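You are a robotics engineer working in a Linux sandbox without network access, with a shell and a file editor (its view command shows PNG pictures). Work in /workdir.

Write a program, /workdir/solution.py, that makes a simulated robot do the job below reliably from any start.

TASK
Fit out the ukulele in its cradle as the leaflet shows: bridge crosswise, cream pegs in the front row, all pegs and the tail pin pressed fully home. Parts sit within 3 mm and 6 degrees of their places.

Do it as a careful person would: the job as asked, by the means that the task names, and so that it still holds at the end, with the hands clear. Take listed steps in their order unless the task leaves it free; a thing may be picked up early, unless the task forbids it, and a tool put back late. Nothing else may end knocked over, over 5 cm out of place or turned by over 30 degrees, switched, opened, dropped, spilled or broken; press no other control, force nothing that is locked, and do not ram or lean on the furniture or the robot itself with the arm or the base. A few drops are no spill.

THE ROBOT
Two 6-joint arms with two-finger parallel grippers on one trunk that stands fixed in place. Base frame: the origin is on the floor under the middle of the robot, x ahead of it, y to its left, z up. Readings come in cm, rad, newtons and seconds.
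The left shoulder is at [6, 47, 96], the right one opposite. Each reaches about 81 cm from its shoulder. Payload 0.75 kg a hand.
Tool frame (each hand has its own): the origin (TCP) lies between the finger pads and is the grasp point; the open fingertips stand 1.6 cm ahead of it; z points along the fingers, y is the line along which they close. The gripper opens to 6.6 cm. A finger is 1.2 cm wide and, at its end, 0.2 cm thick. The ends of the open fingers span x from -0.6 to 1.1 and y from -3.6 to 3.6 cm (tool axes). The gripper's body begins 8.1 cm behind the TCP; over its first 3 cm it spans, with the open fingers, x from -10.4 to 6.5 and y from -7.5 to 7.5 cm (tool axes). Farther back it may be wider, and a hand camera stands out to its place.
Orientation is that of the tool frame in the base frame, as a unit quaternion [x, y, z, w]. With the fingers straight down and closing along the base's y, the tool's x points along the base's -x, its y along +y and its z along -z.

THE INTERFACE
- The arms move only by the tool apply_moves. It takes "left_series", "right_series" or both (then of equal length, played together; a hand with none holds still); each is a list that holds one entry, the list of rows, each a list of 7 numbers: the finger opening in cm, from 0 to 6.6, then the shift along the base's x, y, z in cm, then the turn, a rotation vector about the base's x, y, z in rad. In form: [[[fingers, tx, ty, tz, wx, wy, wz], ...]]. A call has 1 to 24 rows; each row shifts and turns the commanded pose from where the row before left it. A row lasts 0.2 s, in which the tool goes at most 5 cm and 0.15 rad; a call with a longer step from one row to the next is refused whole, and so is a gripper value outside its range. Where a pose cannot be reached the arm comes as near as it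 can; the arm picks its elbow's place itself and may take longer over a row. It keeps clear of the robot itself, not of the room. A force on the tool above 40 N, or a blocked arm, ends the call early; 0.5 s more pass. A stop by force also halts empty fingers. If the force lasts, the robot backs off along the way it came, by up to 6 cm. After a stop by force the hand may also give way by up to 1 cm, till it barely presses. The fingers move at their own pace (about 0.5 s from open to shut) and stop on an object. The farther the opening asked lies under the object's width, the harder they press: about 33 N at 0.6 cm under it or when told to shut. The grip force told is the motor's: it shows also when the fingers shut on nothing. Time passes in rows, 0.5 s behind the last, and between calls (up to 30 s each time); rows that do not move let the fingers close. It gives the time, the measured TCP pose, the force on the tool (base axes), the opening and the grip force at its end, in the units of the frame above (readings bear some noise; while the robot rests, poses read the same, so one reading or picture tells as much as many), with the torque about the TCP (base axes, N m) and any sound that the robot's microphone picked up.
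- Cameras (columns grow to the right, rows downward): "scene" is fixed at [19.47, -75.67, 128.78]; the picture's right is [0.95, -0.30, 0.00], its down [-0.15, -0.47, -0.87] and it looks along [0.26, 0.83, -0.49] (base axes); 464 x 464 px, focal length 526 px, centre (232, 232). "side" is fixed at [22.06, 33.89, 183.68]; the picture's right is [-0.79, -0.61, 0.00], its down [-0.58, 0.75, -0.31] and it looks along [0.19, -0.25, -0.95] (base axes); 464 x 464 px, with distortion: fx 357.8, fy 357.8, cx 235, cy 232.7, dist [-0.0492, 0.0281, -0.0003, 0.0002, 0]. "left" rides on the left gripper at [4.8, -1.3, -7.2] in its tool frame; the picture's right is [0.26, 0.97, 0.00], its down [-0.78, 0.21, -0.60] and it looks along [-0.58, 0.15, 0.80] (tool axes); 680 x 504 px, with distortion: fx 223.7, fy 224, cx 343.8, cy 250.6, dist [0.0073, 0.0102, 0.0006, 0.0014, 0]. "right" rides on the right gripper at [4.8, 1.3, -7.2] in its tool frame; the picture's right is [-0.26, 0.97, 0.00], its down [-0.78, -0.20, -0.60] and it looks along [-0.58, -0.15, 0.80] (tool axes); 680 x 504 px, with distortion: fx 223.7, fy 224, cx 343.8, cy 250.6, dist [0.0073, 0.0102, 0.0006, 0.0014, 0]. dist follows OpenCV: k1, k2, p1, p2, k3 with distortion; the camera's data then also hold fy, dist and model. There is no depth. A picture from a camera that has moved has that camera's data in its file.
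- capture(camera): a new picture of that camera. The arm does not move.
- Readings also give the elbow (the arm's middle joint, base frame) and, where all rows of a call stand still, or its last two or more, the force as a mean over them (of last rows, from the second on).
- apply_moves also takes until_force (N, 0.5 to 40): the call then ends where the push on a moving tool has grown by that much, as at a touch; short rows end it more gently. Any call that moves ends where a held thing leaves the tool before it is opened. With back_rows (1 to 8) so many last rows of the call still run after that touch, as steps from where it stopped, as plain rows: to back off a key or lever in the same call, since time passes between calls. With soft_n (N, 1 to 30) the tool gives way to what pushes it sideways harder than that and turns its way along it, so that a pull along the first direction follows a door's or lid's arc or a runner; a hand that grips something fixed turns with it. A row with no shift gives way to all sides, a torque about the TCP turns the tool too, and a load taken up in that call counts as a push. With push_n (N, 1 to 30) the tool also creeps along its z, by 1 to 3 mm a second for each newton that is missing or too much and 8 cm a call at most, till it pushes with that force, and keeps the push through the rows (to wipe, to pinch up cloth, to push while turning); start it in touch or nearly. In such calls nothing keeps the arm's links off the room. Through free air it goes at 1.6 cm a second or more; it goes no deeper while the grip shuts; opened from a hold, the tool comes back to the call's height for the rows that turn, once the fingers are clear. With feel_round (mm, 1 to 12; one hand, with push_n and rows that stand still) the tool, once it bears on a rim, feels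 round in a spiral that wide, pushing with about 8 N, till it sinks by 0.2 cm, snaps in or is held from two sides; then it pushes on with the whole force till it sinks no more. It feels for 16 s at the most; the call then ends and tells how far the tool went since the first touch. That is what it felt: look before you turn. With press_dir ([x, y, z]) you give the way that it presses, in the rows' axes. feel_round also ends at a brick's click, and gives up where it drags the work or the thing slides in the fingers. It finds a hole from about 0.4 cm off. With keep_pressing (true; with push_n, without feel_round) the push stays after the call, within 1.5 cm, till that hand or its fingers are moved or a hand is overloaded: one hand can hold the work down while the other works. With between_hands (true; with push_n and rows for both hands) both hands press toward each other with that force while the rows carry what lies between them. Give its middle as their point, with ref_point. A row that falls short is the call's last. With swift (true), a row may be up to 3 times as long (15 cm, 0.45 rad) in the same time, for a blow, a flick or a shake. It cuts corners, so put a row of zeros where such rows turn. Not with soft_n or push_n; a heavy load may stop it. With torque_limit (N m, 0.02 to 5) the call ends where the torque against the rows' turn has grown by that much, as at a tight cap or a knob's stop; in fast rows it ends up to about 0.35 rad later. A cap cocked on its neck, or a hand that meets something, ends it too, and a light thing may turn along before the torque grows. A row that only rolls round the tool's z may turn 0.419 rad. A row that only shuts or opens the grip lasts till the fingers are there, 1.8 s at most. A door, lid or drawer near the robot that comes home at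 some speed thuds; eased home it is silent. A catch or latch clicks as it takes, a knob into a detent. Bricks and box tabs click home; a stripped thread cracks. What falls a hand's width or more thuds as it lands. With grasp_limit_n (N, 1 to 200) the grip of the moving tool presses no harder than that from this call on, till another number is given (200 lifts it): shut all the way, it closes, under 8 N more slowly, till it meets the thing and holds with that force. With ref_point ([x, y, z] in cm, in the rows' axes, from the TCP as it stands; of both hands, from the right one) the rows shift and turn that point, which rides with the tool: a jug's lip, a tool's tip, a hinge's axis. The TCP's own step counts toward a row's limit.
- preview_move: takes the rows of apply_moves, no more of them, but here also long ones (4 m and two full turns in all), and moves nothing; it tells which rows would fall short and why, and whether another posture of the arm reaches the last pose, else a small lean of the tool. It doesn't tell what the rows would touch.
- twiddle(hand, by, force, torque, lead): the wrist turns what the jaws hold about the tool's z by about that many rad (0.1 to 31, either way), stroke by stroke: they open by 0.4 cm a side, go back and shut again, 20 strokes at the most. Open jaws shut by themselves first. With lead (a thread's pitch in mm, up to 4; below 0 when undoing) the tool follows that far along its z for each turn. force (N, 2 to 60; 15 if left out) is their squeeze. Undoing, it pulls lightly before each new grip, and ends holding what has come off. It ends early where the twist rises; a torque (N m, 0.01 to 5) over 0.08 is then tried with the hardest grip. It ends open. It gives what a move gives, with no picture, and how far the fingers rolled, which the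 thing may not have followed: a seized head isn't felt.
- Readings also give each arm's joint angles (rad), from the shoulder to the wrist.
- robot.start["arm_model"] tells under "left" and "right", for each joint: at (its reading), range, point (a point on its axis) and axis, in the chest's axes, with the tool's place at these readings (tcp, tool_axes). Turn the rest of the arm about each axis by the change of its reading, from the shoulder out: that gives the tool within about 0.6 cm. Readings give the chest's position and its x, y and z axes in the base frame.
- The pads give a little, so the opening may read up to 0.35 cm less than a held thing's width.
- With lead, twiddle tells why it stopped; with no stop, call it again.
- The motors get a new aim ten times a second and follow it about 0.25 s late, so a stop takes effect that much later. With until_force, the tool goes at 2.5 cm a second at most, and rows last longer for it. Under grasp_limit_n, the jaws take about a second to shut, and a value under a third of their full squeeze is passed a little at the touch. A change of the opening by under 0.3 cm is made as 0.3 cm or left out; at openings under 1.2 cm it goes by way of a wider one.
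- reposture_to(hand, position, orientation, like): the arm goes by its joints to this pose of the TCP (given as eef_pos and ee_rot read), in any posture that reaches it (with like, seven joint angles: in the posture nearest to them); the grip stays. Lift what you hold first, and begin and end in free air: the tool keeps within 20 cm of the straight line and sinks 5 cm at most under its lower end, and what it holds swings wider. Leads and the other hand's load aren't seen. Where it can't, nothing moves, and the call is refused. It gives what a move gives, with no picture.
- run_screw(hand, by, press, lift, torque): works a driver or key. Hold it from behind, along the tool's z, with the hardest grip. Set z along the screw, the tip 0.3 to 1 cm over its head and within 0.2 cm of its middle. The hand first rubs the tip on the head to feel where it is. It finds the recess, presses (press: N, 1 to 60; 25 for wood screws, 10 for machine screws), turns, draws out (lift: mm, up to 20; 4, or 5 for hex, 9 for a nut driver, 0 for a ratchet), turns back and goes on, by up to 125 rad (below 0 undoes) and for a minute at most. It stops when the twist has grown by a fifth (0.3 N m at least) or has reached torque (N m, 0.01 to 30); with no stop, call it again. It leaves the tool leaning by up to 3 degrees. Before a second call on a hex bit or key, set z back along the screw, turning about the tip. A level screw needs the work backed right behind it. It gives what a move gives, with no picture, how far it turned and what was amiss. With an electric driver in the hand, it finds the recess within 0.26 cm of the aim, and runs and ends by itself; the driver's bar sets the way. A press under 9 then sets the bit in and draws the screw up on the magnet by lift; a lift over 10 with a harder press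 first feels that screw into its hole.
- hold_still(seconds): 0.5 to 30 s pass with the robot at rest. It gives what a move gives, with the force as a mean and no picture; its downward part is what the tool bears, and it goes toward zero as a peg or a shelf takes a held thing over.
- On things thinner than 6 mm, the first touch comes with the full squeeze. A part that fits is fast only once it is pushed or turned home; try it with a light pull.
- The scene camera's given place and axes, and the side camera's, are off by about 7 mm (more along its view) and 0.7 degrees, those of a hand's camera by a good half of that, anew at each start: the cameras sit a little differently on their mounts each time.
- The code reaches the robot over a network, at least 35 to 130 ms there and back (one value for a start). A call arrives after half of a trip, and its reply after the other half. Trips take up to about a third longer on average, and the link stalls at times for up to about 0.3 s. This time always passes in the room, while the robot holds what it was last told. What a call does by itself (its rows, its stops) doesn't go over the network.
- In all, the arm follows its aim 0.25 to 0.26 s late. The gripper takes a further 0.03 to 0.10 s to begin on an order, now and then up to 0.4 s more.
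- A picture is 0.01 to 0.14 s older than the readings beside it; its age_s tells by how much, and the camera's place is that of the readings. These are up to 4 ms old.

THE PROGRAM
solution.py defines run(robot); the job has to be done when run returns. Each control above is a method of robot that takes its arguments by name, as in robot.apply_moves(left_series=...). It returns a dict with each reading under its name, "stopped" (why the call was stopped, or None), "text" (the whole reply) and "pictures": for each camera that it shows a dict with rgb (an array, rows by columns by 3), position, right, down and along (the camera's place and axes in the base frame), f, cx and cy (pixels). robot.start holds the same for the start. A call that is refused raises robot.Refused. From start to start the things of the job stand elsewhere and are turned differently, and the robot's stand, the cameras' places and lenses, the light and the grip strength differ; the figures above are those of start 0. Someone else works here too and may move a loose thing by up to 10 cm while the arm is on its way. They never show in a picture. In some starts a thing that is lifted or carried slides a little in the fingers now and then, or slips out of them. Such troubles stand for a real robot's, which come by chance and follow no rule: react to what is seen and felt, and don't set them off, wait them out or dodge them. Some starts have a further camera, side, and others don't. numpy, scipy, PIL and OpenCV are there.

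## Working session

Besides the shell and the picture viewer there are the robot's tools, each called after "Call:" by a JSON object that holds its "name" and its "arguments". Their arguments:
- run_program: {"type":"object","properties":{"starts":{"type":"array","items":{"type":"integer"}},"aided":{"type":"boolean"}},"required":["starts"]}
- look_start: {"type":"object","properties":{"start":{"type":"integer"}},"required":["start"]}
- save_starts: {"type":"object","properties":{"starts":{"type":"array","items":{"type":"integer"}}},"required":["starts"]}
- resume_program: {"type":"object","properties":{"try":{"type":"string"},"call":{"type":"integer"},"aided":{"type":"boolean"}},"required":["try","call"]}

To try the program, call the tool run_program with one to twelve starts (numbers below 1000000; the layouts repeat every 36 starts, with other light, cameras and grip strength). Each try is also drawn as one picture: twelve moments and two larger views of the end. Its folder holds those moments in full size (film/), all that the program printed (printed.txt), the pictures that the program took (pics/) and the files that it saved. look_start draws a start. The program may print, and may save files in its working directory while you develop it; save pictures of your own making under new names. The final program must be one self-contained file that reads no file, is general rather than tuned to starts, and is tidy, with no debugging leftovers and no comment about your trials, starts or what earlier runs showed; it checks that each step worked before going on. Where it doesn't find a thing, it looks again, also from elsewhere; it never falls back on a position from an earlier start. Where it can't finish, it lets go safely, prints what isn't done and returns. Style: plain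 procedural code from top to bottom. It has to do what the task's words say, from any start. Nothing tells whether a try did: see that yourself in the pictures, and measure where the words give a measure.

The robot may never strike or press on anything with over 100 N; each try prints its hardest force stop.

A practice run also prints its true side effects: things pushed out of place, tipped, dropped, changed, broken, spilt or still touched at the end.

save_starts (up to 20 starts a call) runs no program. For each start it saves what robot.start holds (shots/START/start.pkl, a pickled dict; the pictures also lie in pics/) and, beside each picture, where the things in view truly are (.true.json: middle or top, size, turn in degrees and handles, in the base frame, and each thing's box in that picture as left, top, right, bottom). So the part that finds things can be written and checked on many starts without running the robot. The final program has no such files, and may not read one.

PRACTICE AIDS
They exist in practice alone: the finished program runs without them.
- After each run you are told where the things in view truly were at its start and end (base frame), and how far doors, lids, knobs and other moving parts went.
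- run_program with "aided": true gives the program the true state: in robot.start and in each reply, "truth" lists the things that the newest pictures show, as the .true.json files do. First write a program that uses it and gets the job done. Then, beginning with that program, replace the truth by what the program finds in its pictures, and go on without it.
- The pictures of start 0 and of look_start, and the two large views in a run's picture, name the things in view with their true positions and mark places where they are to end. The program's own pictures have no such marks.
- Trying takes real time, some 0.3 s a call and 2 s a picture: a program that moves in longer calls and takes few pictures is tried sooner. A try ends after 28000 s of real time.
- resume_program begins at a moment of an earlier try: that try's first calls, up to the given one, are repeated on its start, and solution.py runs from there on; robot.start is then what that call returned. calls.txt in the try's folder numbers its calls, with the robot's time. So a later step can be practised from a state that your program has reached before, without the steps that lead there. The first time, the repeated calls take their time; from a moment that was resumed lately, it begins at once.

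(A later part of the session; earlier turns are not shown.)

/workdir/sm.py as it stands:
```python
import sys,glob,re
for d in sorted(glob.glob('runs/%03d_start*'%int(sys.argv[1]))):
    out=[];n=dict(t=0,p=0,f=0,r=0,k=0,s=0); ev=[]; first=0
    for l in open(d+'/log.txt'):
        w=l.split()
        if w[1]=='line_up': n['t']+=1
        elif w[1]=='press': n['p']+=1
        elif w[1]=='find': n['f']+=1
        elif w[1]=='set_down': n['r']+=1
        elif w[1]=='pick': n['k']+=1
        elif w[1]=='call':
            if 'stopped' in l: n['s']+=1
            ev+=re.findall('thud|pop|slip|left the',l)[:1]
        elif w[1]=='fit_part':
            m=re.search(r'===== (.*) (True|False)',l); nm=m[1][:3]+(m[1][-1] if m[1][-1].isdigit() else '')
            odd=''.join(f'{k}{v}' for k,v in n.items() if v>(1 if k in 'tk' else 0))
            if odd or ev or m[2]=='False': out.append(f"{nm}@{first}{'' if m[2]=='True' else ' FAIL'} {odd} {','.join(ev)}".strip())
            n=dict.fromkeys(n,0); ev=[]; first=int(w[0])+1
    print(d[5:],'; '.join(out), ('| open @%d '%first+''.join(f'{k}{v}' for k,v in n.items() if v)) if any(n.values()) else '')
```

```bash
cd /workdir; python3 sm.py 45 | cut -c1-150; for s in 290 283 279; do echo "## $s"; grep -v "sink\|see_\|line_up\|survey 0" runs/045_start$s/log.txt | awk '/===== fretboard/{f=1} f{print} /===== saddle/{exit}' | sed 's/uku .*//; s/calls; now.*//' | cut -c1-150; done
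```

```text
045_start279 nut@22 t11f1r3k5s4; sad@79 f1k2 
045_start281 fre@16 k2; nut@26 t3f1r1k3; sad@51 t2f1r1k3 
045_start283 sou@0 f1k2s1 left the; fre@17 k2; nut@27 f1r2k4; sad@56 t13f1r2k4s2 
045_start288 fre@14 r1k2; nut@29 t2f1r1k3; sad@52 f1k2 
045_start290 nut@22 t4p2f2r3k7s1; sad@88 t5f2r1k4 
045_start294 fre@14 t2; nut@24 f1r1k3; sad@44 t10f1k4 
045_start295 nut@24 f2r2k4 thud; sad@56 f1r1k3 
045_start296 nut@22 f1r3k5; sad@57 f1k2 
## 290
21 fit_part ===== fretboard True 35 
25 pick nut True left cost 7.11 w 3.6 tilt 15.0 True
25 DROP nut [44.54, 25.96, 78.91]
26 find nut True [46.09, 28.4, 74.45] 90.0
30 pick nut True left cost 14.16 w 3.6 tilt 53.0 True
33 set_down True [48.0, 2.0, 74.05] [47.8, 2.51, 74.05] 0.04 
36 pick nut True right cost 6.76 w 0.8 tilt 35.94 False
47 push_in 3 +0.27 -0.03 h -0.28 -0.27 r +0.4 +0.1 +0.0
47 enter ----- nut True 86
48 inspect nut False proud 0.2 +0.00 -0.00 h -0.40 -0.40 r -0.0 -0.0 -0.0 
49 inspect nut True proud 0.33 -0.04 -0.01 h -0.32 -0.27 r +1.1 -0.5 -0.0 
51 press 6
52 inspect nut False proud 0.2 +0.00 -0.00 h -0.40 -0.40 r +0.0 -0.0 -0.0 
53 inspect nut True proud 0.35 -0.06 -0.01 h -0.28 -0.25 r +1.5 -0.2 -0.0 
55 press 10
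56 inspect nut False proud -0.34 -0.03 -0.03 h -1.00 -0.94 r +3.9 -0.1 -0.0 
57 inspect nut False proud 0.2 +0.00 -0.00 h -0.40 -0.40 r +0.0 -0.0 +0.0 
58 inspect nut False proud -0.5 -0.07 -0.02 h -1.15 -1.10 r +2.8 -0.1 -0.0 
59 inspect nut False proud 0.2 -0.00 -0.00 h -0.40 -0.40 r +0.0 -0.0 +0.0 
60 inspect nut False proud -0.44 +0.04 -0.02 h -1.09 -1.04 r +2.4 -0.4 -0.0 
61 inspect nut False proud -0.38 +0.01 -0.02 h -1.04 -0.98 r +3.3 -0.3 +0.0 
62 find nut True [60.1, -8.93, 78.13] 89.59
64 pick nut False right cost 24.34 w 3.6 tilt -28.0 True
68 pick nut True right cost 14.97 w 3.6 tilt -10.0 True
71 set_down True [48.0, -4.0, 74.06] [43.62, -7.91, 74.06] 0.02 
75 pick nut True right cost 6.54 w 0.8 tilt 10.0 True
78 set_down True [48.0, 0.0, 74.06] [47.86, -8.17, 74.06] 0.05 
81 pick nut True right cost 6.67 w 0.8 tilt 35.97 False
84 call 383 apply_moves {'stopped': 'stopped in row 2 (right hand): the force on the tool passed its limit at 40 N (the readings are from after the st
85 push_in 0 +0.04 +0.04 h -0.54 -0.07 r -5.3 +6.2 +0.4
85 enter ----- nut True 24
86 inspect nut True proud 0.09 -0.02 +0.01 h -0.55 -0.51 r -1.3 +0.3 +0.1 
87 inspect nut True proud 0.09 -0.02 +0.01 h -0.53 -0.51 r -0.8 -0.2 +0.1 
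87 fit_part ===== nut True 303 
90 pick saddle True left cost 1.62 w 4.4 tilt 23.9 False
90 DROP saddle [57.82, 25.65, 83.82]
91 find saddle True [58.91, 25.74, 78.11] 90.0
94 pick saddle True left cost 8.91 w 4.4 tilt 58.81 False
98 enter ----- saddle False 21
101 set_down True [58.89, 23.87, 78.13] [58.79, 23.84, 78.13] 90.01 
104 pick saddle True left cost 9.82 w 4.4 tilt 59.21 False
112 push_in 4 +0.10 -0.26 h -0.37 -0.32 r +7.0 +0.0 -0.4
112 enter ----- saddle True 66
113 inspect saddle False proud -0.41 +0.31 +0.01 h -1.18 -1.01 r -0.2 -2.1 -0.0 sou 0.70/210 sad 0.55/37 sad 0.43/33
114 inspect saddle False proud 0.2 -0.00 -0.00 h -0.40 -0.40 r -0.0 +0.0 +0.0 sou 0.77/105 sad 0.26/19 sad 0.59/42
115 inspect saddle False proud 0.2 -0.00 -0.00 h -0.40 -0.40 r -0.0 +0.0 -0.0 sou 0.96/175 sad 0.03/1 sad 0.03/1
116 inspect saddle False proud 0.2 -0.00 -0.00 h -0.40 -0.40 r +0.0 +0.0 +0.0 sou 0.94/153 sad 0.03/1 sad 0.61/48
117 inspect saddle False proud 0.2 -0.00 -0.00 h -0.40 -0.40 r -0.0 +0.0 +0.0 sou 0.97/169 sad 0.00/0 sad 0.00/0
118 inspect saddle False proud 0.2 +0.00 -0.00 h -0.40 -0.40 r +0.0 -0.0 +0.0 sou 0.68/143 sad 0.00/0 sad 0.03/1
119 find saddle True [60.46, 20.34, 78.05] 90.0
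122 pick saddle True left cost 11.27 w 4.4 tilt 58.72 False
126 push_in 0 +0.03 +0.05 h -0.73 -0.54 r +7.2 +1.9 +0.5
126 enter ----- saddle True 21
127 inspect saddle True proud -0.05 +0.02 +0.01 h -0.71 -0.65 r -0.8 +0.6 +0.0 sou 0.74/151 sou 0.76/161 sad 0.92/65
128 inspect saddle True proud -0.03 +0.00 +0.01 h -0.74 -0.63 r -1.1 +1.4 +0.1 
128 fit_part ===== saddle True 216 
## 283
26 fit_part ===== fretboard True 40 
30 pick nut True left cost 0.79 w 0.8 tilt 10.0 True
30 DROP nut [40.4, 26.0, 78.74]
31 find nut True [39.66, 26.77, 74.39] 90.0
35 pick nut True left cost 8.15 w 3.6 tilt 53.0 True
38 set_down True [40.0, -4.0, 73.99] [51.72, 20.07, 73.98] 0.02 
42 pick nut True left cost 0.69 w 0.8 tilt 10.0 True
45 set_down True [40.0, -4.0, 73.98] [35.83, 0.15, 73.98] 0.01 
48 pick nut True right cost 0.68 w 0.8 tilt 5.78 False
53 push_in 1 +0.07 +0.04 h -0.65 -0.36 r -3.9 +3.8 +0.1
53 enter ----- nut True 19
54 inspect nut True proud 0.05 -0.08 +0.01 h -0.56 -0.55 r -0.6 -0.1 -0.0 
55 inspect nut True proud -0.02 -0.01 +0.01 h -0.64 -0.62 r -0.9 +0.1 -0.0 
55 fit_part ===== nut True 115 
58 pick saddle True left cost 1.76 w 0.4 tilt 31.3 False
58 DROP saddle [45.21, 5.32, 83.78]
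59 find saddle True [45.18, 5.38, 77.9] 90.01
62 pick saddle True left cost 11.6 w 4.4 tilt 59.07 False
68 enter ----- saddle False 24
71 set_down True [45.64, 3.61, 77.95] [45.34, 3.59, 77.95] 90.04 
74 pick saddle True left cost 10.07 w 4.4 tilt 59.12 False
79 call 348 apply_moves {'stopped': 'stopped in row 5 (left hand): the force on the tool passed its limit at 40 N (the readings are from after the sto
80 call 352 apply_moves {'stopped': 'stopped in row 5 (left hand): the force on the tool passed its limit at 42 N (the readings are from after the sto
100 enter ----- saddle False 309
103 set_down True [45.34, 3.59, 77.96] [45.43, 3.55, 77.96] 90.02 
106 pick saddle True left cost 11.0 w 4.4 tilt 58.84 False
112 push_in 3 +0.16 -0.02 h -0.48 -0.37 r +7.6 -0.7 +0.6
112 enter ----- saddle True 40
113 inspect saddle True proud -0.07 -0.01 +0.01 h -0.70 -0.67 r -0.6 +0.4 +0.0 sou 0.72/161 sou 0.77/173 sad 0.90/63
114 inspect saddle True proud -0.03 -0.04 +0.01 h -0.75 -0.63 r -0.6 +1.6 +0.0 
114 fit_part ===== saddle True 482 
## 279
21 fit_part ===== fretboard True 35 
25 pick nut True left cost 3.41 w 0.8 tilt 25.0 True
28 set_down True [48.0, 4.0, 74.09] [47.96, 4.07, 74.08] 0.01 
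31 pick nut True right cost 2.66 w 0.8 tilt 25.8 False
31 DROP nut [56.74, -12.17, 82.71]
32 find nut True [56.53, -13.47, 74.49] 90.0
36 pick nut True right cost 12.08 w 3.6 tilt 58.0 True
39 set_down True [48.0, 0.0, 74.09] [45.67, -12.66, 74.09] 0.0 
42 pick nut True right cost 5.07 w 0.8 tilt 20.84 False
47 call 242 apply_moves {'stopped': 'stopped in row 2 (right hand): the force on the tool passed its limit at 40 N (the readings are from after the st
51 call 280 apply_moves {'stopped': 'stopped in row 2 (right hand): the force on the tool passed its limit at 40 N (the readings are from after the st
53 call 299 apply_moves {'stopped': 'stopped in row 2 (right hand): the force on the tool passed its limit at 40 N (the readings are from after the st
63 call 424 apply_moves {'stopped': 'stopped in row 2 (right hand): the force on the tool passed its limit at 40 N (the readings are from after the st
66 enter ----- nut False 265
69 set_down True [46.01, -13.55, 74.08] [45.91, -13.72, 74.08] 0.07 
72 pick nut True right cost 6.44 w 0.8 tilt 25.77 False
76 push_in 3 +0.12 +0.02 h -0.64 -0.36 r -3.8 +3.6 +0.1
76 enter ----- nut True 21
77 inspect nut True proud 0.05 -0.03 +0.01 h -0.60 -0.55 r -1.5 +0.4 -0.0 
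78 inspect nut True proud -0.03 +0.01 +0.01 h -0.65 -0.63 r -1.7 +0.0 +0.0 
78 fit_part ===== nut True 430 
81 pick saddle True left cost 3.95 w 0.4 tilt -16.26 False
81 DROP saddle [44.02, 35.84, 79.34]
82 find saddle True [44.02, 33.78, 75.27] 90.0
86 pick saddle True left cost 13.89 w 4.4 tilt 53.74 False
90 push_in 0 +0.01 +0.00 h -0.67 -0.44 r +6.5 +2.5 +0.6
90 enter ----- saddle True 10
91 inspect saddle True proud -0.04 +0.02 +0.01 h -0.71 -0.64 r -0.7 +0.9 +0.0 sou 0.74/184 sou 0.81/194 sad 0.88/59
92 inspect saddle True proud -0.01 +0.01 +0.01 h -0.72 -0.61 r -1.1 +1.4 +0.1 
92 fit_part ===== saddle True 51 
```

```bash
cd /workdir && cat b.sh && ./b.sh && python3 lint.py; wc -l solution.py; cat src/75_hands.py
```

```text
#!/bin/bash
cd /workdir; cat src/*.py "$@" > solution.py; python3 -m pyflakes solution.py 2>/dev/null | head; python3 -c "import ast;ast.parse(open('solution.py').read())"
unused [] twice []
long [] 1955 lines
1954 solution.py
# ---------------------------------------------------------------- taking and letting go


def slackness(part, shift, degrees):
    """The covariance of a held part that may have slid or turned so much between the fingertips."""
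    tool = part["on"]["local"]
    cov = spread([shift, min(shift / 4, 0.03), shift], [min(degrees / 3, 2.5), degrees, min(degrees / 2, 4)], tool[:3, :3])
    return lever(cov, place_of(part)[:3, 3] - carry(tool, FINGERTIP))


def held(part):
    return "hand" in part and part["on"] is part["hand"] and part["hand"]["width"] > 0.5 * part["pinched"]


def follow_host(world, view, part):
    """Finds a part's host anew if that is itself a part, which a touch may shift in its seat or knock out of it."""
    host = part["host"]
    if "host" in host:
        loosen(world, host, spread([0.02, 0.02, 0.005], [0.05, 0.05, 0.3]))
        shown = locate(world, view, host, 0.5, spread([0.15, 0.15, 0.05], [0.6, 0.6, 4]))
        host["doubted"] = not shown and (host.get("doubted") or in_plain_view(world, view, host))


def see_held(world, part):
    """A look at a held part and at what lies under it. False if the part is no longer in the hand."""
    if not held(part):
        return False
    view = look(world, part["hand"])
    follow_host(world, view, part)
    loosen(world, part, slackness(part, 0.015, 0.4))
    any(locate(world, view, part, 0.45, slackness(part, *slack)) for slack in ((0.3, 8), (0.7, 20)))
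    return True


def see_standing(world, arm, part):
    """A look at a part that stands free or in its holder."""
    view, holder = look(world, arm), part["on"]
    part["last"] = place_of(part)[:3, 3]
    if not holder.get("stocked"):
        return review(world, view, part)
    shown = sum(locate(world, view, thing) for thing in world["things"].values() if holder is thing or holder is thing["on"])
    if shown and not (in_plain_view(world, view, part) and sighting(world, view, part)["share"] < 0.2):
        return True
    unstock(world, holder)
    return False


def come_to(world, arm, part, tool, opening):
    """Brings the tool to a pose on a standing part, given in that part's frame. False if the part is not where it was."""
    planned, seen = place_of(part), False
    call_up(world, arm)
    arm["opening"] = opening
    for height in (5, 1.8):
        travel(world, arm, shifted(place_of(part) @ tool, height * UP))
        seen |= see_standing(world, arm, part)
        if not known(part) or np.any(apart(planned, place_of(part)) > [2, 12]):
            return False
    if not seen:
        forget(world, part)
        return False
    steer(world, arm, place_of(part) @ tool, [0.22, 0.22, 0.1], 7)
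    return True


def draw_near(world, part):
    """Slides a flat part toward the shoulder, with the shut fingertips bearing on its near rim."""
    arm = reach_for(world["arms"], place_of(part)[:3, 3])[0]
    way = -radial(arm, place_of(part))
    tool = reach_for([arm], place_of(part)[:3, 3] + part["rim"] @ np.array([way, UP]) + 0.6 * UP)[1]
    if come_to(world, arm, part, inv(place_of(part)) @ tool, 0):
        pressed = shifted(arm["local"], -1.8 * UP)
        move(world, arm, pressed, shifted(pressed, 6 * way), pace=0.5, free=False)
        move(world, arm, shifted(arm["local"], 3 * UP), pace=1.0, free=False)
        forget(world, part)


def pick(world, part, plan):
    """Takes the part with the planned grip. False if it is not where the plan has it, or is not in the hand afterwards."""
    if part["slotted"]:
        part["local"] = part["local"] @ inv(place_of(part)) @ plan["start"]
    arm, grip = plan["arm"], inv(place_of(part)) @ plan["start"] @ plan["grip"]
    if not come_to(world, arm, part, grip, min(plan["width"] + 2 * FINGER_ROOM + 0.2, WIDE_OPEN)):
        return False
    fingers_to(world, arm, 0)
    holder = part["on"]
    part.update(hand=arm, pinched=plan["width"], origins=releases(part, place_of(part)) * (holder is world["things"]["table"]))
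    off = (inv(arm["local"]) @ place_of(part) @ grip)[:3, 3] * [1, 0, 1]
    put(world, part, arm["local"] @ pose(off) @ inv(grip), np.zeros((6, 6)), arm)
    loosen(world, part, slackness(part, 0.1, 2))
    move(world, arm, shifted(arm["local"], 3 * UP), pace=1.0, free=False)
    if not held(part) and holder.get("stocked"):
        unstock(world, holder)
    return see_held(world, part)


def let_go(world, part, support):
    """Opens the fingers as wide as there is room for, and lifts the hand off the part."""
    arm, heights = part["hand"], widened(height_map(world, part), 0.2)
    relax(world, arm)
    openings = np.minimum(part["pinched"] + np.array([2.5, 1.6, 1.1, 0.7]), WIDE_OPEN)
    roomy = [w for w in openings if headroom(heights, arm["local"][None], *gripper_points(w))[0] > 0]
    put(world, part, place_of(part), spread(0.15, 3), support)
    fingers_to(world, arm, (roomy or openings[-1:])[0])
    move(world, arm, shifted(arm["local"], 3.5 * UP), pace=1.0, free=False)


# ---------------------------------------------------------------- setting a part into its seat


def seat_of(part, lift=0.0):
    """The part's seat, turned the way round that is nearest to how the part is now."""
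    seat = place_of(part["host"]) @ part["seat"]
    yaw = heading(inv(seat) @ place_of(part))
    return seat @ pose(lift * UP) @ spin("z", yaw if is_round(part) else part["alike"] * round(yaw / part["alike"]))


def over_rim(part):
    """How high the points of the part's foot are over the rim of its seat."""
    return carry(inv(seat_of(part, part["depth"])) @ place_of(part), part["foot"])[:, 2]


def off_seat(part):
    """How far the part's foot is aside of its seat."""
    return np.linalg.norm((carry(inv(seat_of(part)) @ place_of(part), part["foot"]) - part["foot"])[:, :2], axis=1).max()


def proud(part):
    return over_rim(part).max() + part["depth"]


def lead_of(part):
    """From where the part is to land to the middle of its seat."""
    seat = seat_of(part)
    return seat[:3, :3] @ (far_side(part["hand"], part, seat) * [*part["lead"], 0])


def caught(part):
    """Whether the whole foot is under the rim. One that shows below the bottom, or short of the middle, is that much higher."""
    heights, short = over_rim(part), (seat_of(part) - place_of(part))[:3, 3] @ unit(lead_of(part))
    highest = heights.max() + max(-part["depth"] - heights.min(), 0) + max(short, 0) / 2
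    return highest < -part["entry"] and off_seat(part) < 0.24 + part["entry"]


def joint_rates(part):
    """How a held part shifts, and turns about the vertical, with each joint."""
    arm = part["hand"]
    points, axes = skeleton(arm["links"], arm["q"])[1:]
    return np.c_[np.cross(axes, place_of(part)[:3, 3] - misreading(arm)[:3] - points), axes[:, 2]].T


def sink(world, part, by, shift=np.zeros(3), yaw=0.0):
    """Lowers a held part by the shoulder alone, while waist and wrist make up the rest of a shift and a turn.
    The elbow, which sticks, is left alone. Tells how far the part came down."""
    arm, before, rates = part["hand"], place_of(part)[2, 3], joint_rates(part)
    aim = arm["aim"].copy()
    aim[FINE_JOINTS] += np.linalg.solve(rates[:, FINE_JOINTS], [*shift, yaw])
    lag = lag_terms(arm, arm["q"], np.ones(6))[SHOULDER] @ arm["lags"][SHOULDER]
    aim[SHOULDER] = arm["q"][SHOULDER] + lag - by / rates[2, SHOULDER]
    send(world, arm, [(arm["aim"] + aim) / 2, aim])
    return before - place_of(part)[2, 3]


def bottom_out(world, part, most):
    """Lowers a held part till it bears on something, or by that much."""
    push, end = 0.25, place_of(part)[2, 3] - most
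    while push < 0.6 and place_of(part)[2, 3] > end and not part["hand"]["astray"]:
        push += 0.15 * (sink(world, part, push) < 0.06)


def line_up(world, part, cant, aside):
    """Brings the held part just over the near side of its seat, far side dipped. Gives the pose in which it is to land."""
    arm = part["hand"]
    for attempt in range(6):
        seat = seat_of(part, part["depth"])
        landing = shifted(canted(arm, part, seat, cant, part["foot"]), aside - lead_of(part))
        hover = shifted(landing, 0.7 * UP + 0.2 * radial(arm, seat))
        miss = twist_to(place_of(part), hover)
        if attempt and np.linalg.norm(miss[:2]) < 0.35 and abs(miss[2]) < 0.35 and np.linalg.norm(miss[3:]) < 1.5 * DEG:
            break
        if over_rim(part).min() < 0.2:
            move(world, arm, shifted(arm["local"], (0.8 - over_rim(part).min()) * UP), pace=0.4, free=False)
        regain(world, arm)
        steer(world, arm, hover @ inv(part["local"]), 0.2)
        if not see_held(world, part):
            break
    return landing


def feel_in(world, part, landing):
    """Steers the held part down on the landing. From there it slides across the seat till it drops in or gets nowhere."""
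    arm, push, stalls, lead = part["hand"], 0.2, 0, lead_of(part)
    for _ in range(30):
        heights = over_rim(part)
        if arm["astray"] or heights.max() < -part["entry"] - 0.18 or stalls > 4 + np.linalg.norm(lead) / 0.06:
            break
        miss = twist_to(place_of(part), shifted(landing, 2 * lead * (stalls > 0)))
        rates = joint_rates(part)[:3, SHOULDER]
        shift = (0.7 * (miss[:3] - min(miss[2], 0) * rates / rates[2])).clip(-0.08, 0.08) * [1, 1, 0]
        came = sink(world, part, max(push, heights.min() / 2), shift, 0 if is_round(part) or stalls else 0.6 * miss[5])
        if came > 0.05:
            push = 0.2
        elif over_rim(part).min() < -0.04 or push > 0.6:
            push, stalls = push + np.clip(part["bearing"] - push, -0.15, 0.15), stalls + 1
        else:
            push += 0.15


def bear_down(world, arm, goal, newtons, rocks=()):
    """Pushes straight down toward the goal, and eases off.
    A cocked peg jams, so till something snaps the wrist rocks to and fro by those degrees."""
    pushing, aim = move(world, arm, goal, pace=0.3, free=False, newtons=newtons), arm["aim"]
    for degrees in rocks:
        if pushing and "snap" not in world["heard"]:
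            end = aim + degrees * DEG * np.eye(6)[PITCH]
            pushing = send(world, arm, [*np.linspace(arm["aim"], end, 4 + int(4 * abs(degrees)))[1:], end])
    relax(world, arm)


def push_in(world, part):
    """Takes a part that has entered its seat as far down as the grip will. False if it has come out again."""
    if not part["pushes"]:
        bottom_out(world, part, over_rim(part).min() + part["depth"] + 0.05)
    for newtons, rocks in part["pushes"]:
        bear_down(world, part["hand"], seat_of(part, 0.2) @ inv(part["local"]), newtons, rocks)
        if "snap" in world["heard"]:
            break
        if see_held(world, part) and over_rim(part).min() > -0.15:
            return False
    return True


def enter(world, part, cant):
    """Offers the held part to its seat, a little farther off the middle each time, till its whole foot is in.
    Gives up on a seat that has come adrift, and on a block that has been pushed far along the fingers."""
    grip = part["local"]
    for attempt in range(10):
        aside = 0.05 * np.sqrt(attempt) * np.array([np.cos(2.4 * attempt), np.sin(2.4 * attempt), 0])
        landing = line_up(world, part, cant, aside)
        if not held(part) or apart(place_of(part), landing)[0] > 3:
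            return False
        feel_in(world, part, landing)
        if not see_held(world, part):
            return False
        if caught(part) and push_in(world, part):
            return True
        slid = part["slotted"] and apart(grip, part["local"])[0] > 0.9
        if slid or upset(part["host"]) or strain(part["hand"], landing @ inv(part["local"])) > HOPELESS:
            break
    return False


def inspect(world, view, part):
    """Measures how high and how straight a part sits in its seat. False if it does not show there."""
    follow_host(world, view, part)
    T = seat_of(part, 0.2) if known(part) else place_of(part["host"]) @ part["seat"]
    put(world, part, T, part["play"] + spread(0, [0, 0, 30 * is_round(part)]), part["host"])
    return locate(world, view, part, 0.55, part["askew"]) and proud(part) > -0.2


def in_seat(part):
    return over_rim(part).min() < -0.15 and off_seat(part) < 0.3


def is_home(part):
    return proud(part) < part["home"] and apart(seat_of(part), place_of(part))[1] < 4.5


def upset(host):
    """Whether a part that carries another has left its own seat, or no longer shows there."""
    return "host" in host and (host.get("doubted") or not is_home(host))


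def overlook(world, part, roll):
    """A slanting look at a part's seat, with the hand rolled by that many degrees."""
    top = carry(place_of(part["host"]) @ part["seat"], corners_of(part["form"])[:, 2].max() * UP)
    arm, tool = reach_for(world["arms"], top + 4 * UP)
    tool = tool @ spin("z", roll)
    call_up(world, arm)
    arm["opening"] = WIDE_OPEN
    travel(world, arm, shifted(tool, 3.5 * tool[:3, 0] * [1, 1, 0]))
    return look(world, arm)


def poise(world, thing, point):
    """Brings shut fingertips just over a point of a thing. Gives the hand, and its pose with the fingertips on the base's origin."""
    arm, tool = reach_for(world["arms"], carry(place_of(thing), point))
    axes = tool[:3, :3]
    tool = pose(-axes @ (FINGERTIP - [np.clip(8 * axes[2, 0], -0.45, 0.45), 0, 0]), axes)
    call_up(world, arm)
    arm["opening"] = 0
    travel(world, arm, shifted(tool, carry(place_of(thing), point) + 2 * UP))
    look(world, arm)
    steer(world, arm, shifted(tool, carry(place_of(thing), point) + 0.5 * UP), 0.12)
    look(world, arm)
    return arm, tool


def hold_down(world, thing, point):
    """Parks a hand with its fingertips bearing lightly on a point of a thing."""
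    arm, tool = poise(world, thing, point)
    move(world, arm, shifted(tool, carry(place_of(thing), point)), pace=0.3, free=False, newtons=5)
    arm["parked"] = True
    return arm


def press(world, part, newtons):
    """Presses on top of a part with the shut fingers, while the other hand holds the ukulele in its cradle if need be."""
    top = corners_of(part["form"])[:, 2].max() * UP
    helpers = [hold_down(world, part["host"], point) for point in part.get("holds", ())]
    arm, tool = poise(world, part, top)
    bear_down(world, arm, shifted(tool, carry(seat_of(part, 0.2), top)), newtons, (-1.5, 1.2, -3, 2.4) if part["pushes"] else ())
    for hand in (arm, *helpers):
        move(world, hand, shifted(hand["local"], 2.5 * UP), pace=1.0, free=False)
        fingers_to(world, hand, 4)
        hand["parked"] = False
    return arm


def make_sure(world, part):
    """Checks that a part is home, and presses it while it is in its seat but not home. A push fit is home once it has snapped."""
    arm = part["hand"]
    for newtons in (*part["presses"], None):
        snapped = bool(part["pushes"]) and "snap" in world["heard"]
        seen = inspect(world, look(world, arm), part)
        if part["slotted"] or not (seen or snapped):
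            seen = any(inspect(world, overlook(world, part, roll), part) for roll in (80, -80, 40, -40, 0))
        if snapped or seen and is_home(part):
            return True
        if not seen:
            forget(world, part)
        if not seen or not in_seat(part) or newtons is None:
            return False
        arm = press(world, part, newtons)


def approach(world, part, goal):
    """Brings the held part over the goal, by way of a place from which the hand is placed against the ukulele."""
    arm, over = part["hand"], shifted(goal, (part["depth"] + 1.4) * UP)
    for offset in (part.get("lookout", (0, 0, 4)), (-4.5, 0, 4), (-7, 0, 9)):
        travel(world, arm, shifted(over, offset) @ inv(part["local"]), part)
        if not see_held(world, part):
            return False
        if arm["placed"]:
            break
    travel(world, arm, over @ inv(part["local"]), part)
    return see_held(world, part)


def install(world, part):
    """Carries the held part to its seat, sets it in and lets go. False if it did not get in."""
    goal = best_goal(world, part, seatings(part["hand"], part))
    if not (approach(world, part, goal["pose"]) and enter(world, part, goal["cant"])):
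        return False
    let_go(world, part, part["host"])
    return True


# ---------------------------------------------------------------- setting a part down on the table


def bare_spots(world, arm, part):
    """Places in the middle of the table with room for the part, by a fresh picture. Those near the table's edge come last."""
    call_up(world, arm)
    travel(world, arm, pointing(arm, *STATIONS[arm["name"]][1]), part if part["on"] is arm else None)
    view, level = look(world, arm), place_of(world["things"]["table"])[2, 3]
    spots = np.array([(x, y, level) for x in range(30, 56, 2) for y in range(-24, 25, 2)])
    room = np.linalg.norm(part["foot"], axis=1).max() + 2.2
    rings = np.vstack([at_height(circle(radius, n=16), 0) for radius in np.arange(0.3, room + 0.5, 0.5)])
    ahead = np.array([(x, y, 0) for x in (-6, -8, -10) for y in range(-8, 9, 2)])
    green = paint_map(view, PAINT["table"])
    bare, margin = (lookup(green, project(view, spots[:, None] + probes), cv2.BORDER_CONSTANT).mean(1) for probes in (rings, ahead))
    order, chosen = np.argsort(np.linalg.norm(spots[:, :2] - [42, 0], axis=1) + 25 * np.maximum(0.75 - margin, 0)), []
    for spot in spots[order[bare[order] > bare.max() - 0.03]]:
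        chosen += [spot] * all(np.linalg.norm(spot - other) > 5 for other in chosen)
    return chosen


def rests_on(part, spots, ways):
    """The poses in which a part can rest on the spots, in the first so many ways that it can lie."""
    return [pose(spot) @ spin("z", yaw) @ lying(part, tip)
            for spot in spots for tip, period in part["lies"][:ways] for yaw in range(0, period, 15)]


def releases(part, rest, drawback=0.0, leaning=False):
    """The goals at which a part may be let go so as to come to rest in that pose: as it is to rest, or leaning a little."""
    leans = {0, part["rights"], -part["rights"]} if leaning and not tumbled(rest) else {0}
    corners, goals = corners_of(part["form"]), []
    for T in aliases(part, rest):
        for degrees in leans:
            leant = T @ spin("x", degrees)
            goals.append(dict(pose=shifted(leant, (carry(T, corners)[:, 2].min() - carry(leant, corners)[:, 2].min()) * UP),
                              rest=T, drawback=drawback + 2 * bool(degrees) + AWKWARD / 2 * tumbled(rest)))
    return goals


def plan_relay(world, part):
    """The best plan to set the part down on the table. Each way of resting there is charged with what the rest of the way costs:
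    straight to the seat, or, for a tumbled part, by way of standing it up."""
    upended, heights = tumbled(place_of(part)), height_map(world, part)
    rests = rests_on(part, bare_spots(world, reach_for(world["arms"], place_of(part)[:3, 3])[0], part), 1 + upended)
    grips, arms = grips_of(part, upended), world["arms"]
    takes = grips[2] + [[grip_costs(arm, grips, aliases(part, T), heights, 2 * FINGER_ROOM).min(0) for arm in arms] for T in rests]
    ends = np.array([goal_costs(arm, grips, seatings(arm, part), heights).min(0) for arm in arms])
    onward = (takes + ends).min((1, 2))
    if upended:
        stood = [goal for T, cost in zip(rests, onward) if not tumbled(T) and cost < AWKWARD for goal in releases(part, T, cost, True)]
        ends = np.array([goal_costs(arm, grips, stood, heights).min(0) for arm in arms]) if stood else ends
        onward = np.minimum(onward, (takes + ends).min((1, 2)))
    goals = [goal for T, cost in zip(rests, onward) if cost < onward.min() + 2 * AWKWARD for goal in releases(part, T, cost, upended)]
    return dict(plan_transfer(world, part, goals), relay=goals)


def set_down(world, part, goals):
    """Sets the held part on the table, at the one of the goals that suits the grip. Keeps hold of it if the hand can't get there."""
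    arm, table, chosen = part["hand"], world["things"]["table"], best_goal(world, part, goals)
    goal, rest = chosen["pose"], chosen["rest"]
    travel(world, arm, shifted(goal, 2.5 * UP) @ inv(part["local"]), part)
    for gap in (1.0, 0.7):
        if not see_held(world, part):
            return False
        regain(world, arm)
        steer(world, arm, shifted(goal, gap * UP) @ inv(part["local"]), 0.25)
    bottom_out(world, part, place_of(part)[2, 3] - goal[2, 3] + 1.8)
    if place_of(part)[2, 3] > goal[2, 3] + 2:
        return False
    let_go(world, part, table)
    rest_at(world, part, twisted(rest, twist_to(goal, place_of(part)) * [1, 1, 0, 0, 0, 1]), slant_of(part, rest), 0.3, 5)
    return review(world, look(world, arm), part)


def put_aside(world, part):
    """Frees the hand of a part that did not get to its place: puts it back where it stood, or else wherever there is room."""
    move(world, part["hand"], shifted(part["hand"]["local"], 3 * UP), pace=1.0, free=False)
    if part["origins"]:
        set_down(world, part, part["origins"])
    if held(part):
        spots = bare_spots(world, part["hand"], part)
        set_down(world, part, [goal for rest in rests_on(part, spots, 2) for goal in releases(part, rest)])
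```

```bash
cd /workdir && cat src/80_job.py && cat src/60_plan.py
```

```text
# ---------------------------------------------------------------- the job


def missing(world):
    return [thing for thing in world["things"].values() if not known(thing)]


def accounted_for(part):
    return known(part) and known(part["host"])


def find(world, part):
    """Looks for a part, and for what it goes into, round where the part last was, then over the whole table.
    At first, what shows from afar where a close look found nothing is passed over."""
    for dx, dy, height in ((0, 0, 9), (-4, 7, 12), (-4, -7, 12), (-9, 0, 16), (6, 0, 12)) if "last" in part else ():
        x, y = np.clip(part["last"][:2] + [dx, dy], *WORK_AREA)
        arm, tool = reach_for(world["arms"], np.array([x, y, TABLE_HEIGHT + 3 + height]))
        call_up(world, arm)
        arm["opening"] = WIDE_OPEN
        travel(world, arm, tool)
        take_stock(world, look(world, arm))
        if accounted_for(part):
            return True
    for jitter in (0, 3, -3):
        part["not at"] = [part["last"]] if "last" in part and not jitter else []
        survey(world, lambda *_: accounted_for(part), jitter)
    return accounted_for(part)


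def too_far(world, part):
    """Whether a part that can be drawn along lies beyond easy reach."""
    reach = min(np.linalg.norm((place_of(part)[:3, 3] - arm["links"]["shoulder"])[:2]) for arm in world["arms"])
    return "rim" in part and reach > 67 and plan_transfer(world, part)["cost"] > AWKWARD / 2


def choose_plan(world, part):
    """Straight to the seat, or by way of the table if no one grip will do."""
    plan = plan_transfer(world, part)
    if plan["cost"] > AWKWARD:
        relay = plan_relay(world, part)
        if relay["cost"] + AWKWARD / 2 < plan["cost"]:
            return relay
    return plan


def carry_out(world, part, plan):
    """One go at a plan, which ends with the hand empty. True if the part was let go in its seat."""
    arm, world["heard"] = plan["arm"], ""
    picked = pick(world, part, plan)
    part["tried"].append((plan["start"] @ plan["grip"], AWKWARD if arm["astray"] and not picked else 1))
    if picked and "relay" in plan:
        set_down(world, part, plan["relay"])
    elif picked and install(world, part):
        return True
    if held(part):
        put_aside(world, part)
    if part["on"] is arm:
        if not held(part):
            move(world, arm, shifted(arm["local"], 3 * UP), pace=1.0, free=False)
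        forget(world, part)
        fingers_to(world, arm, WIDE_OPEN)
    return False


def mend_host(world, part):
    """Whether what the part goes into is in place. A host that was upset is fitted anew, and the part is then looked for anew."""
    host = part["host"]
    if host.get("done") and upset(host):
        del host["done"]
        forget(world, host)
        host.update(done=fit_part(world, host), doubted=False)
        if known(part):
            forget(world, part)
    return host.get("done", True)


def fit_part(world, part):
    """Takes a part to its seat, and starts anew when it goes astray. A push fit that is in its hole is never drawn out again."""
    doubts = 0
    for attempt in range(12):
        if not mend_host(world, part):
            return False
        lost = not known(part)
        if not (accounted_for(part) or find(world, part)):
            return False
        if lost and "hand" in part and in_seat(part):
            part["hand"] = overlook(world, part, 0)["arm"]
        elif attempt < 5 and too_far(world, part):
            draw_near(world, part)
            continue
        else:
            plan = choose_plan(world, part)
            if plan["cost"] > HOPELESS:
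                doubts += 1
                if doubts > 2:
                    return False
                forget(world, part)
                continue
            if not carry_out(world, part, plan):
                continue
        if make_sure(world, part) and not upset(part["host"]):
            return True
        if part["pushes"] and known(part) and in_seat(part):
            return False
    return False


def run(robot):
    world = set_up(robot)
    for arm in world["arms"]:
        regain(world, arm)
    survey(world, lambda arm, k: k >= 3 and (arm["name"] == "left" or not missing(world)))
    world["begun"] = True
    for part in world["parts"]:
        part["done"] = fit_part(world, part)
        if not known(world["things"]["ukulele"]):
            break
    for arm in world["arms"]:
        park(world, arm)
    undone = [part["name"] for part in world["parts"] if not part.get("done")]
    print("Not done: " + ", ".join(undone) if undone else "The ukulele is fitted out.")
# ---------------------------------------------------------------- choosing hand, grip and way

AWKWARD, HOPELESS = 12.0, 50.0
FINGER_ROOM = 0.5


def gripper_points(opening):
    """Points on the gripper in the tool's frame, and the room that each needs below it."""
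    fingers = [(x, side * (opening / 2 + share * (0.18 + 0.44 * back)), 1.6 - back) for back in (0, 0.5, 1.2, 2.2, 3.5, 5, 7)
               for x in np.linspace(-0.165 - 0.36 * back, 0.84 + 0.2 * back, 3 + int(back)) for share in (0, 1) for side in (-1, 1)]
    body = [(x, y, z) for x in np.linspace(-10.4, 6.5, 9) for y in np.linspace(-7.5, 7.5, 8) for z in (-8.1, -15)]
    points = np.array(fingers + body)
    return points, 0.12 * (1.6 - points[:, 2])


def widened(heights, by):
    size = 2 * int(round(by / MAP_STEP)) + 1
    return cv2.dilate(heights, cv2.getStructuringElement(cv2.MORPH_ELLIPSE, (size, size)))


def headroom(heights, tools, points, room):
    """The least gap under the points of each of a stack of tools."""
    placed = np.swapaxes(np.tensordot(tools[:, :3, :3], points.T, 1) + tools[:, :3, 3:], 1, 2)
    return (placed[..., 2] - under(heights, placed) - room).min(1)


def strain(arm, tools):
    """How awkward each of a stack of tool poses is for the arm."""
    wrist = tools[..., 0, 3] - arm["links"]["hand"] * tools[..., 0, 2]
    total = np.maximum((23 - wrist) / 1.5, 0) ** 2 + HOPELESS * (wrist < 19)
    for q in (joints_for(arm["links"], tools), joints_for(arm["links"], as_read(arm, tools))):
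        inside = np.minimum(q - arm["links"]["limits"][:, 0], arm["links"]["limits"][:, 1] - q).min(-1)
        elbow, twist, pitch, roll = q[..., 2], np.abs(q[..., 3]), q[..., 4], np.abs(q[..., 5])
        excess = [(0.95 - elbow) / 0.3, (0.6 - elbow) / 0.08, (0.7 - pitch) / 0.3, (0.3 - pitch) / 0.04,
                  (twist - 0.7) / 0.7, (twist - 1.4) / 0.1, (roll - 1.2) / 1.5, (0.2 - inside) / 0.05]
        total = total + sum(np.maximum(e, 0) ** 2 for e in excess) / 2 + HOPELESS * ((elbow < 0.3) | (pitch < 0.2) | (inside < 0.02))
    return total


def grips_of(part, all_round):
    """Poses of the tool in the part's frame, the width that each pinches, and its drawback.
    The fingers had better reach past the axis of a round part, which they would else squeeze away."""
    grips = []
    for point, closing, width, drawback in part["pinches"]:
        down = np.eye(3)[0] if closing[2] else -UP
        for y in (closing, -closing):
            for tilt in range(-180, 180, 5) if all_round else range(-60, 61, 5):
                axes = turn(-y * tilt * DEG) @ np.c_[np.cross(y, down), y, down]
                past = 0.35 * is_round(part) * axes[:, 2] * [1, 1, 0]
                grips.append((pose(point + past - axes @ FINGERTIP, axes), width, drawback))
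                if is_round(part):
                    grips.append((pose(point - axes @ FINGERTIP, axes), width, drawback + 0.1 + 25 * past @ past))
    return [np.array(column) for column in zip(*grips)]


def twins(part, T):
    return np.array([T @ spin("z", degrees) for degrees in range(0, 360, part["alike"])])


def aliases(part, T):
    """The poses that can't be told from this one: its twins, and for a plain block those of its other way up."""
    overturned = T @ pose(corners_of(part["form"])[:, 2].max() * UP) @ spin("x", 180)
    return np.concatenate([twins(part, way) for way in (T, overturned)[:1 + part["slotted"]]])


def grip_costs(arm, grips, poses, heights, spare):
    """The cost of each grip on a part at each pose, with the fingers that much wider open than the part."""
    tools = poses[:, None] @ grips[0]
    tilt, skewed = np.arcsin(np.clip(-tools[..., 2, 0], -1, 1)) / DEG, np.abs(tools[..., 2, 1])
    excess = [(tilt - 12) / 42, (12 - tilt) / 25, (tilt - 35) / 17, (-27 - tilt) / 3, (skewed - 0.12) / 0.2]
    costs = sum(np.maximum(e, 0) ** 2 for e in excess) + 4 * HOPELESS * ((tools[..., 2, 2] > -0.45) | (skewed > 0.4))
    rows = costs < 4 * HOPELESS
    costs[rows] += strain(arm, tools[rows]) if rows.any() else 0
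    for width in np.unique(grips[1]):
        rows = (costs < HOPELESS) & (grips[1] == width)
        for by, gap in ((0.2, 0.0), (0.6, 0.2)) if rows.any() else ():
            room = headroom(widened(heights, by), tools[rows], *gripper_points(min(width + spare, WIDE_OPEN)))
            costs[rows] += np.minimum((np.maximum(gap - room, 0) / 0.1) ** 2, 2 * HOPELESS if gap == 0 else 1.5)
    return costs


def radial(arm, T):
    """The level direction from the arm's shoulder to a pose."""
    return unit((T[:3, 3] - arm["links"]["shoulder"]) * [1, 1, 0])


def far_side(arm, part, seat):
    """From a seat's middle toward its edge or corner that is farthest from the shoulder, in the seat's axes."""
    way = radial(arm, seat) @ seat[:3, :3]
    return (way if is_round(part) else np.sign(way)) * [1, 1, 0]


def canted(arm, part, seat, cant, points):
    """The part at its seat with its far side dipped by the cant, raised till the lowest of the points is level with the seat."""
    T = pose(axes=turn(np.cross(UP, far_side(arm, part, seat) * [*cant, 0]) * DEG))
    return seat @ shifted(T, -carry(T, points)[:, 2].min() * UP)


def seatings(arm, part):
    """The ways in which an arm may bring a part into its seat."""
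    return [dict(pose=canted(arm, part, seat, cant, corners_of(part["form"])), cant=cant, drawback=1.5 * k)
            for seat in twins(part, place_of(part["host"]) @ part["seat"] @ pose((0.05 if part["slotted"] else 0.25) * UP))
            for k, cant in enumerate(part["cants"])]


def goal_costs(arm, grips, goals, heights):
    poses, batch = np.array([goal["pose"] for goal in goals]), 1 + 10000 // len(grips[0])
    costs = np.vstack([grip_costs(arm, grips, poses[k:k + batch], heights, FINGER_ROOM) for k in range(0, len(poses), batch)])
    return costs + [[goal["drawback"]] for goal in goals]


def plan_transfer(world, part, goals=None):
    """The best hand and grip to take the part to its seat, or to one of the goals. Grips like those tried before cost more."""
    heights, starts, plans = height_map(world, part), aliases(part, place_of(part)), []
    grips = grips_of(part, tumbled(place_of(part)))
    for arm in world["arms"]:
        ends = goals or seatings(arm, part)
        picks, places = grip_costs(arm, grips, starts, heights, 2 * FINGER_ROOM), goal_costs(arm, grips, ends, heights)
        for tool, setback in part["tried"]:
            picks += setback * np.exp(-((starts[:, None] @ grips[0] - tool) ** 2 @ [1, 1, 1, 0.005]).sum(-1) / 0.15)
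        total = picks.min(0) + places.min(0) + grips[2]
        k = total.argmin()
        plans.append(dict(arm=arm, grip=grips[0][k], width=grips[1][k], cost=total[k], start=starts[picks[:, k].argmin()],
                          goal=ends[places[:, k].argmin()]["pose"]))
    return min(plans, key=lambda plan: plan["cost"])


def best_goal(world, part, goals):
    """The goal that suits the grip in which the part is held."""
    grips = inv(part["local"])[None], np.array([part["pinched"]])
    return goals[goal_costs(part["hand"], grips, goals, height_map(world, part)).argmin()]


def reach_for(arms, point):
    """The arm that best puts its fingertips on a point, and the most upright pose in which it does so with ease."""
    tilts, options = np.arange(0, 55, 5), []
    for arm in arms:
        tools = np.array([pointing(arm, *point, tilt, 1) @ pose(-FINGERTIP) for tilt in tilts])
        costs = strain(arm, tools) + (tilts / 25) ** 2
        options.append((costs.min(), arm, tools[costs.argmin()]))
    return min(options, key=lambda option: option[0])[1:]


def travel(world, arm, goal, load=None):
    """Takes the hand to the goal, as high over the things as it and its load need."""
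    regain(world, arm)
    points, room = gripper_points(arm["width"])
    if load is not None:
        corners = carry(load["local"], corners_of(load["form"]))
        points, room = np.r_[points, corners], np.r_[room, np.zeros(len(corners))]
    heights, here, best = widened(height_map(world, load), 1.5), arm["local"], None
    for level in max(here[2, 3], goal[2, 3]) + np.array([0, 2, 4, 7, 11, 16]):
        way = [shifted(T, (level - T[2, 3]) * UP) for T in (here, goal)]
        path = path_through(dict(arm, q=joints_for(arm["links"], as_read(arm, way[0])), local=way[0]), way[1:], 1.5)
        tools = np.array([twisted(tool_at(arm["links"], q), misreading(arm)) for q in path])
        gap = min(headroom(heights, tools, points, room).min(), 1.5)
        if best is None or gap > best[0] + 0.1:
            best = gap, [T for T, end in zip(way, (here, goal)) if level - end[2, 3] > 0.5]
        if gap >= 1.5:
            break
    return move(world, arm, *best[1], goal)
```

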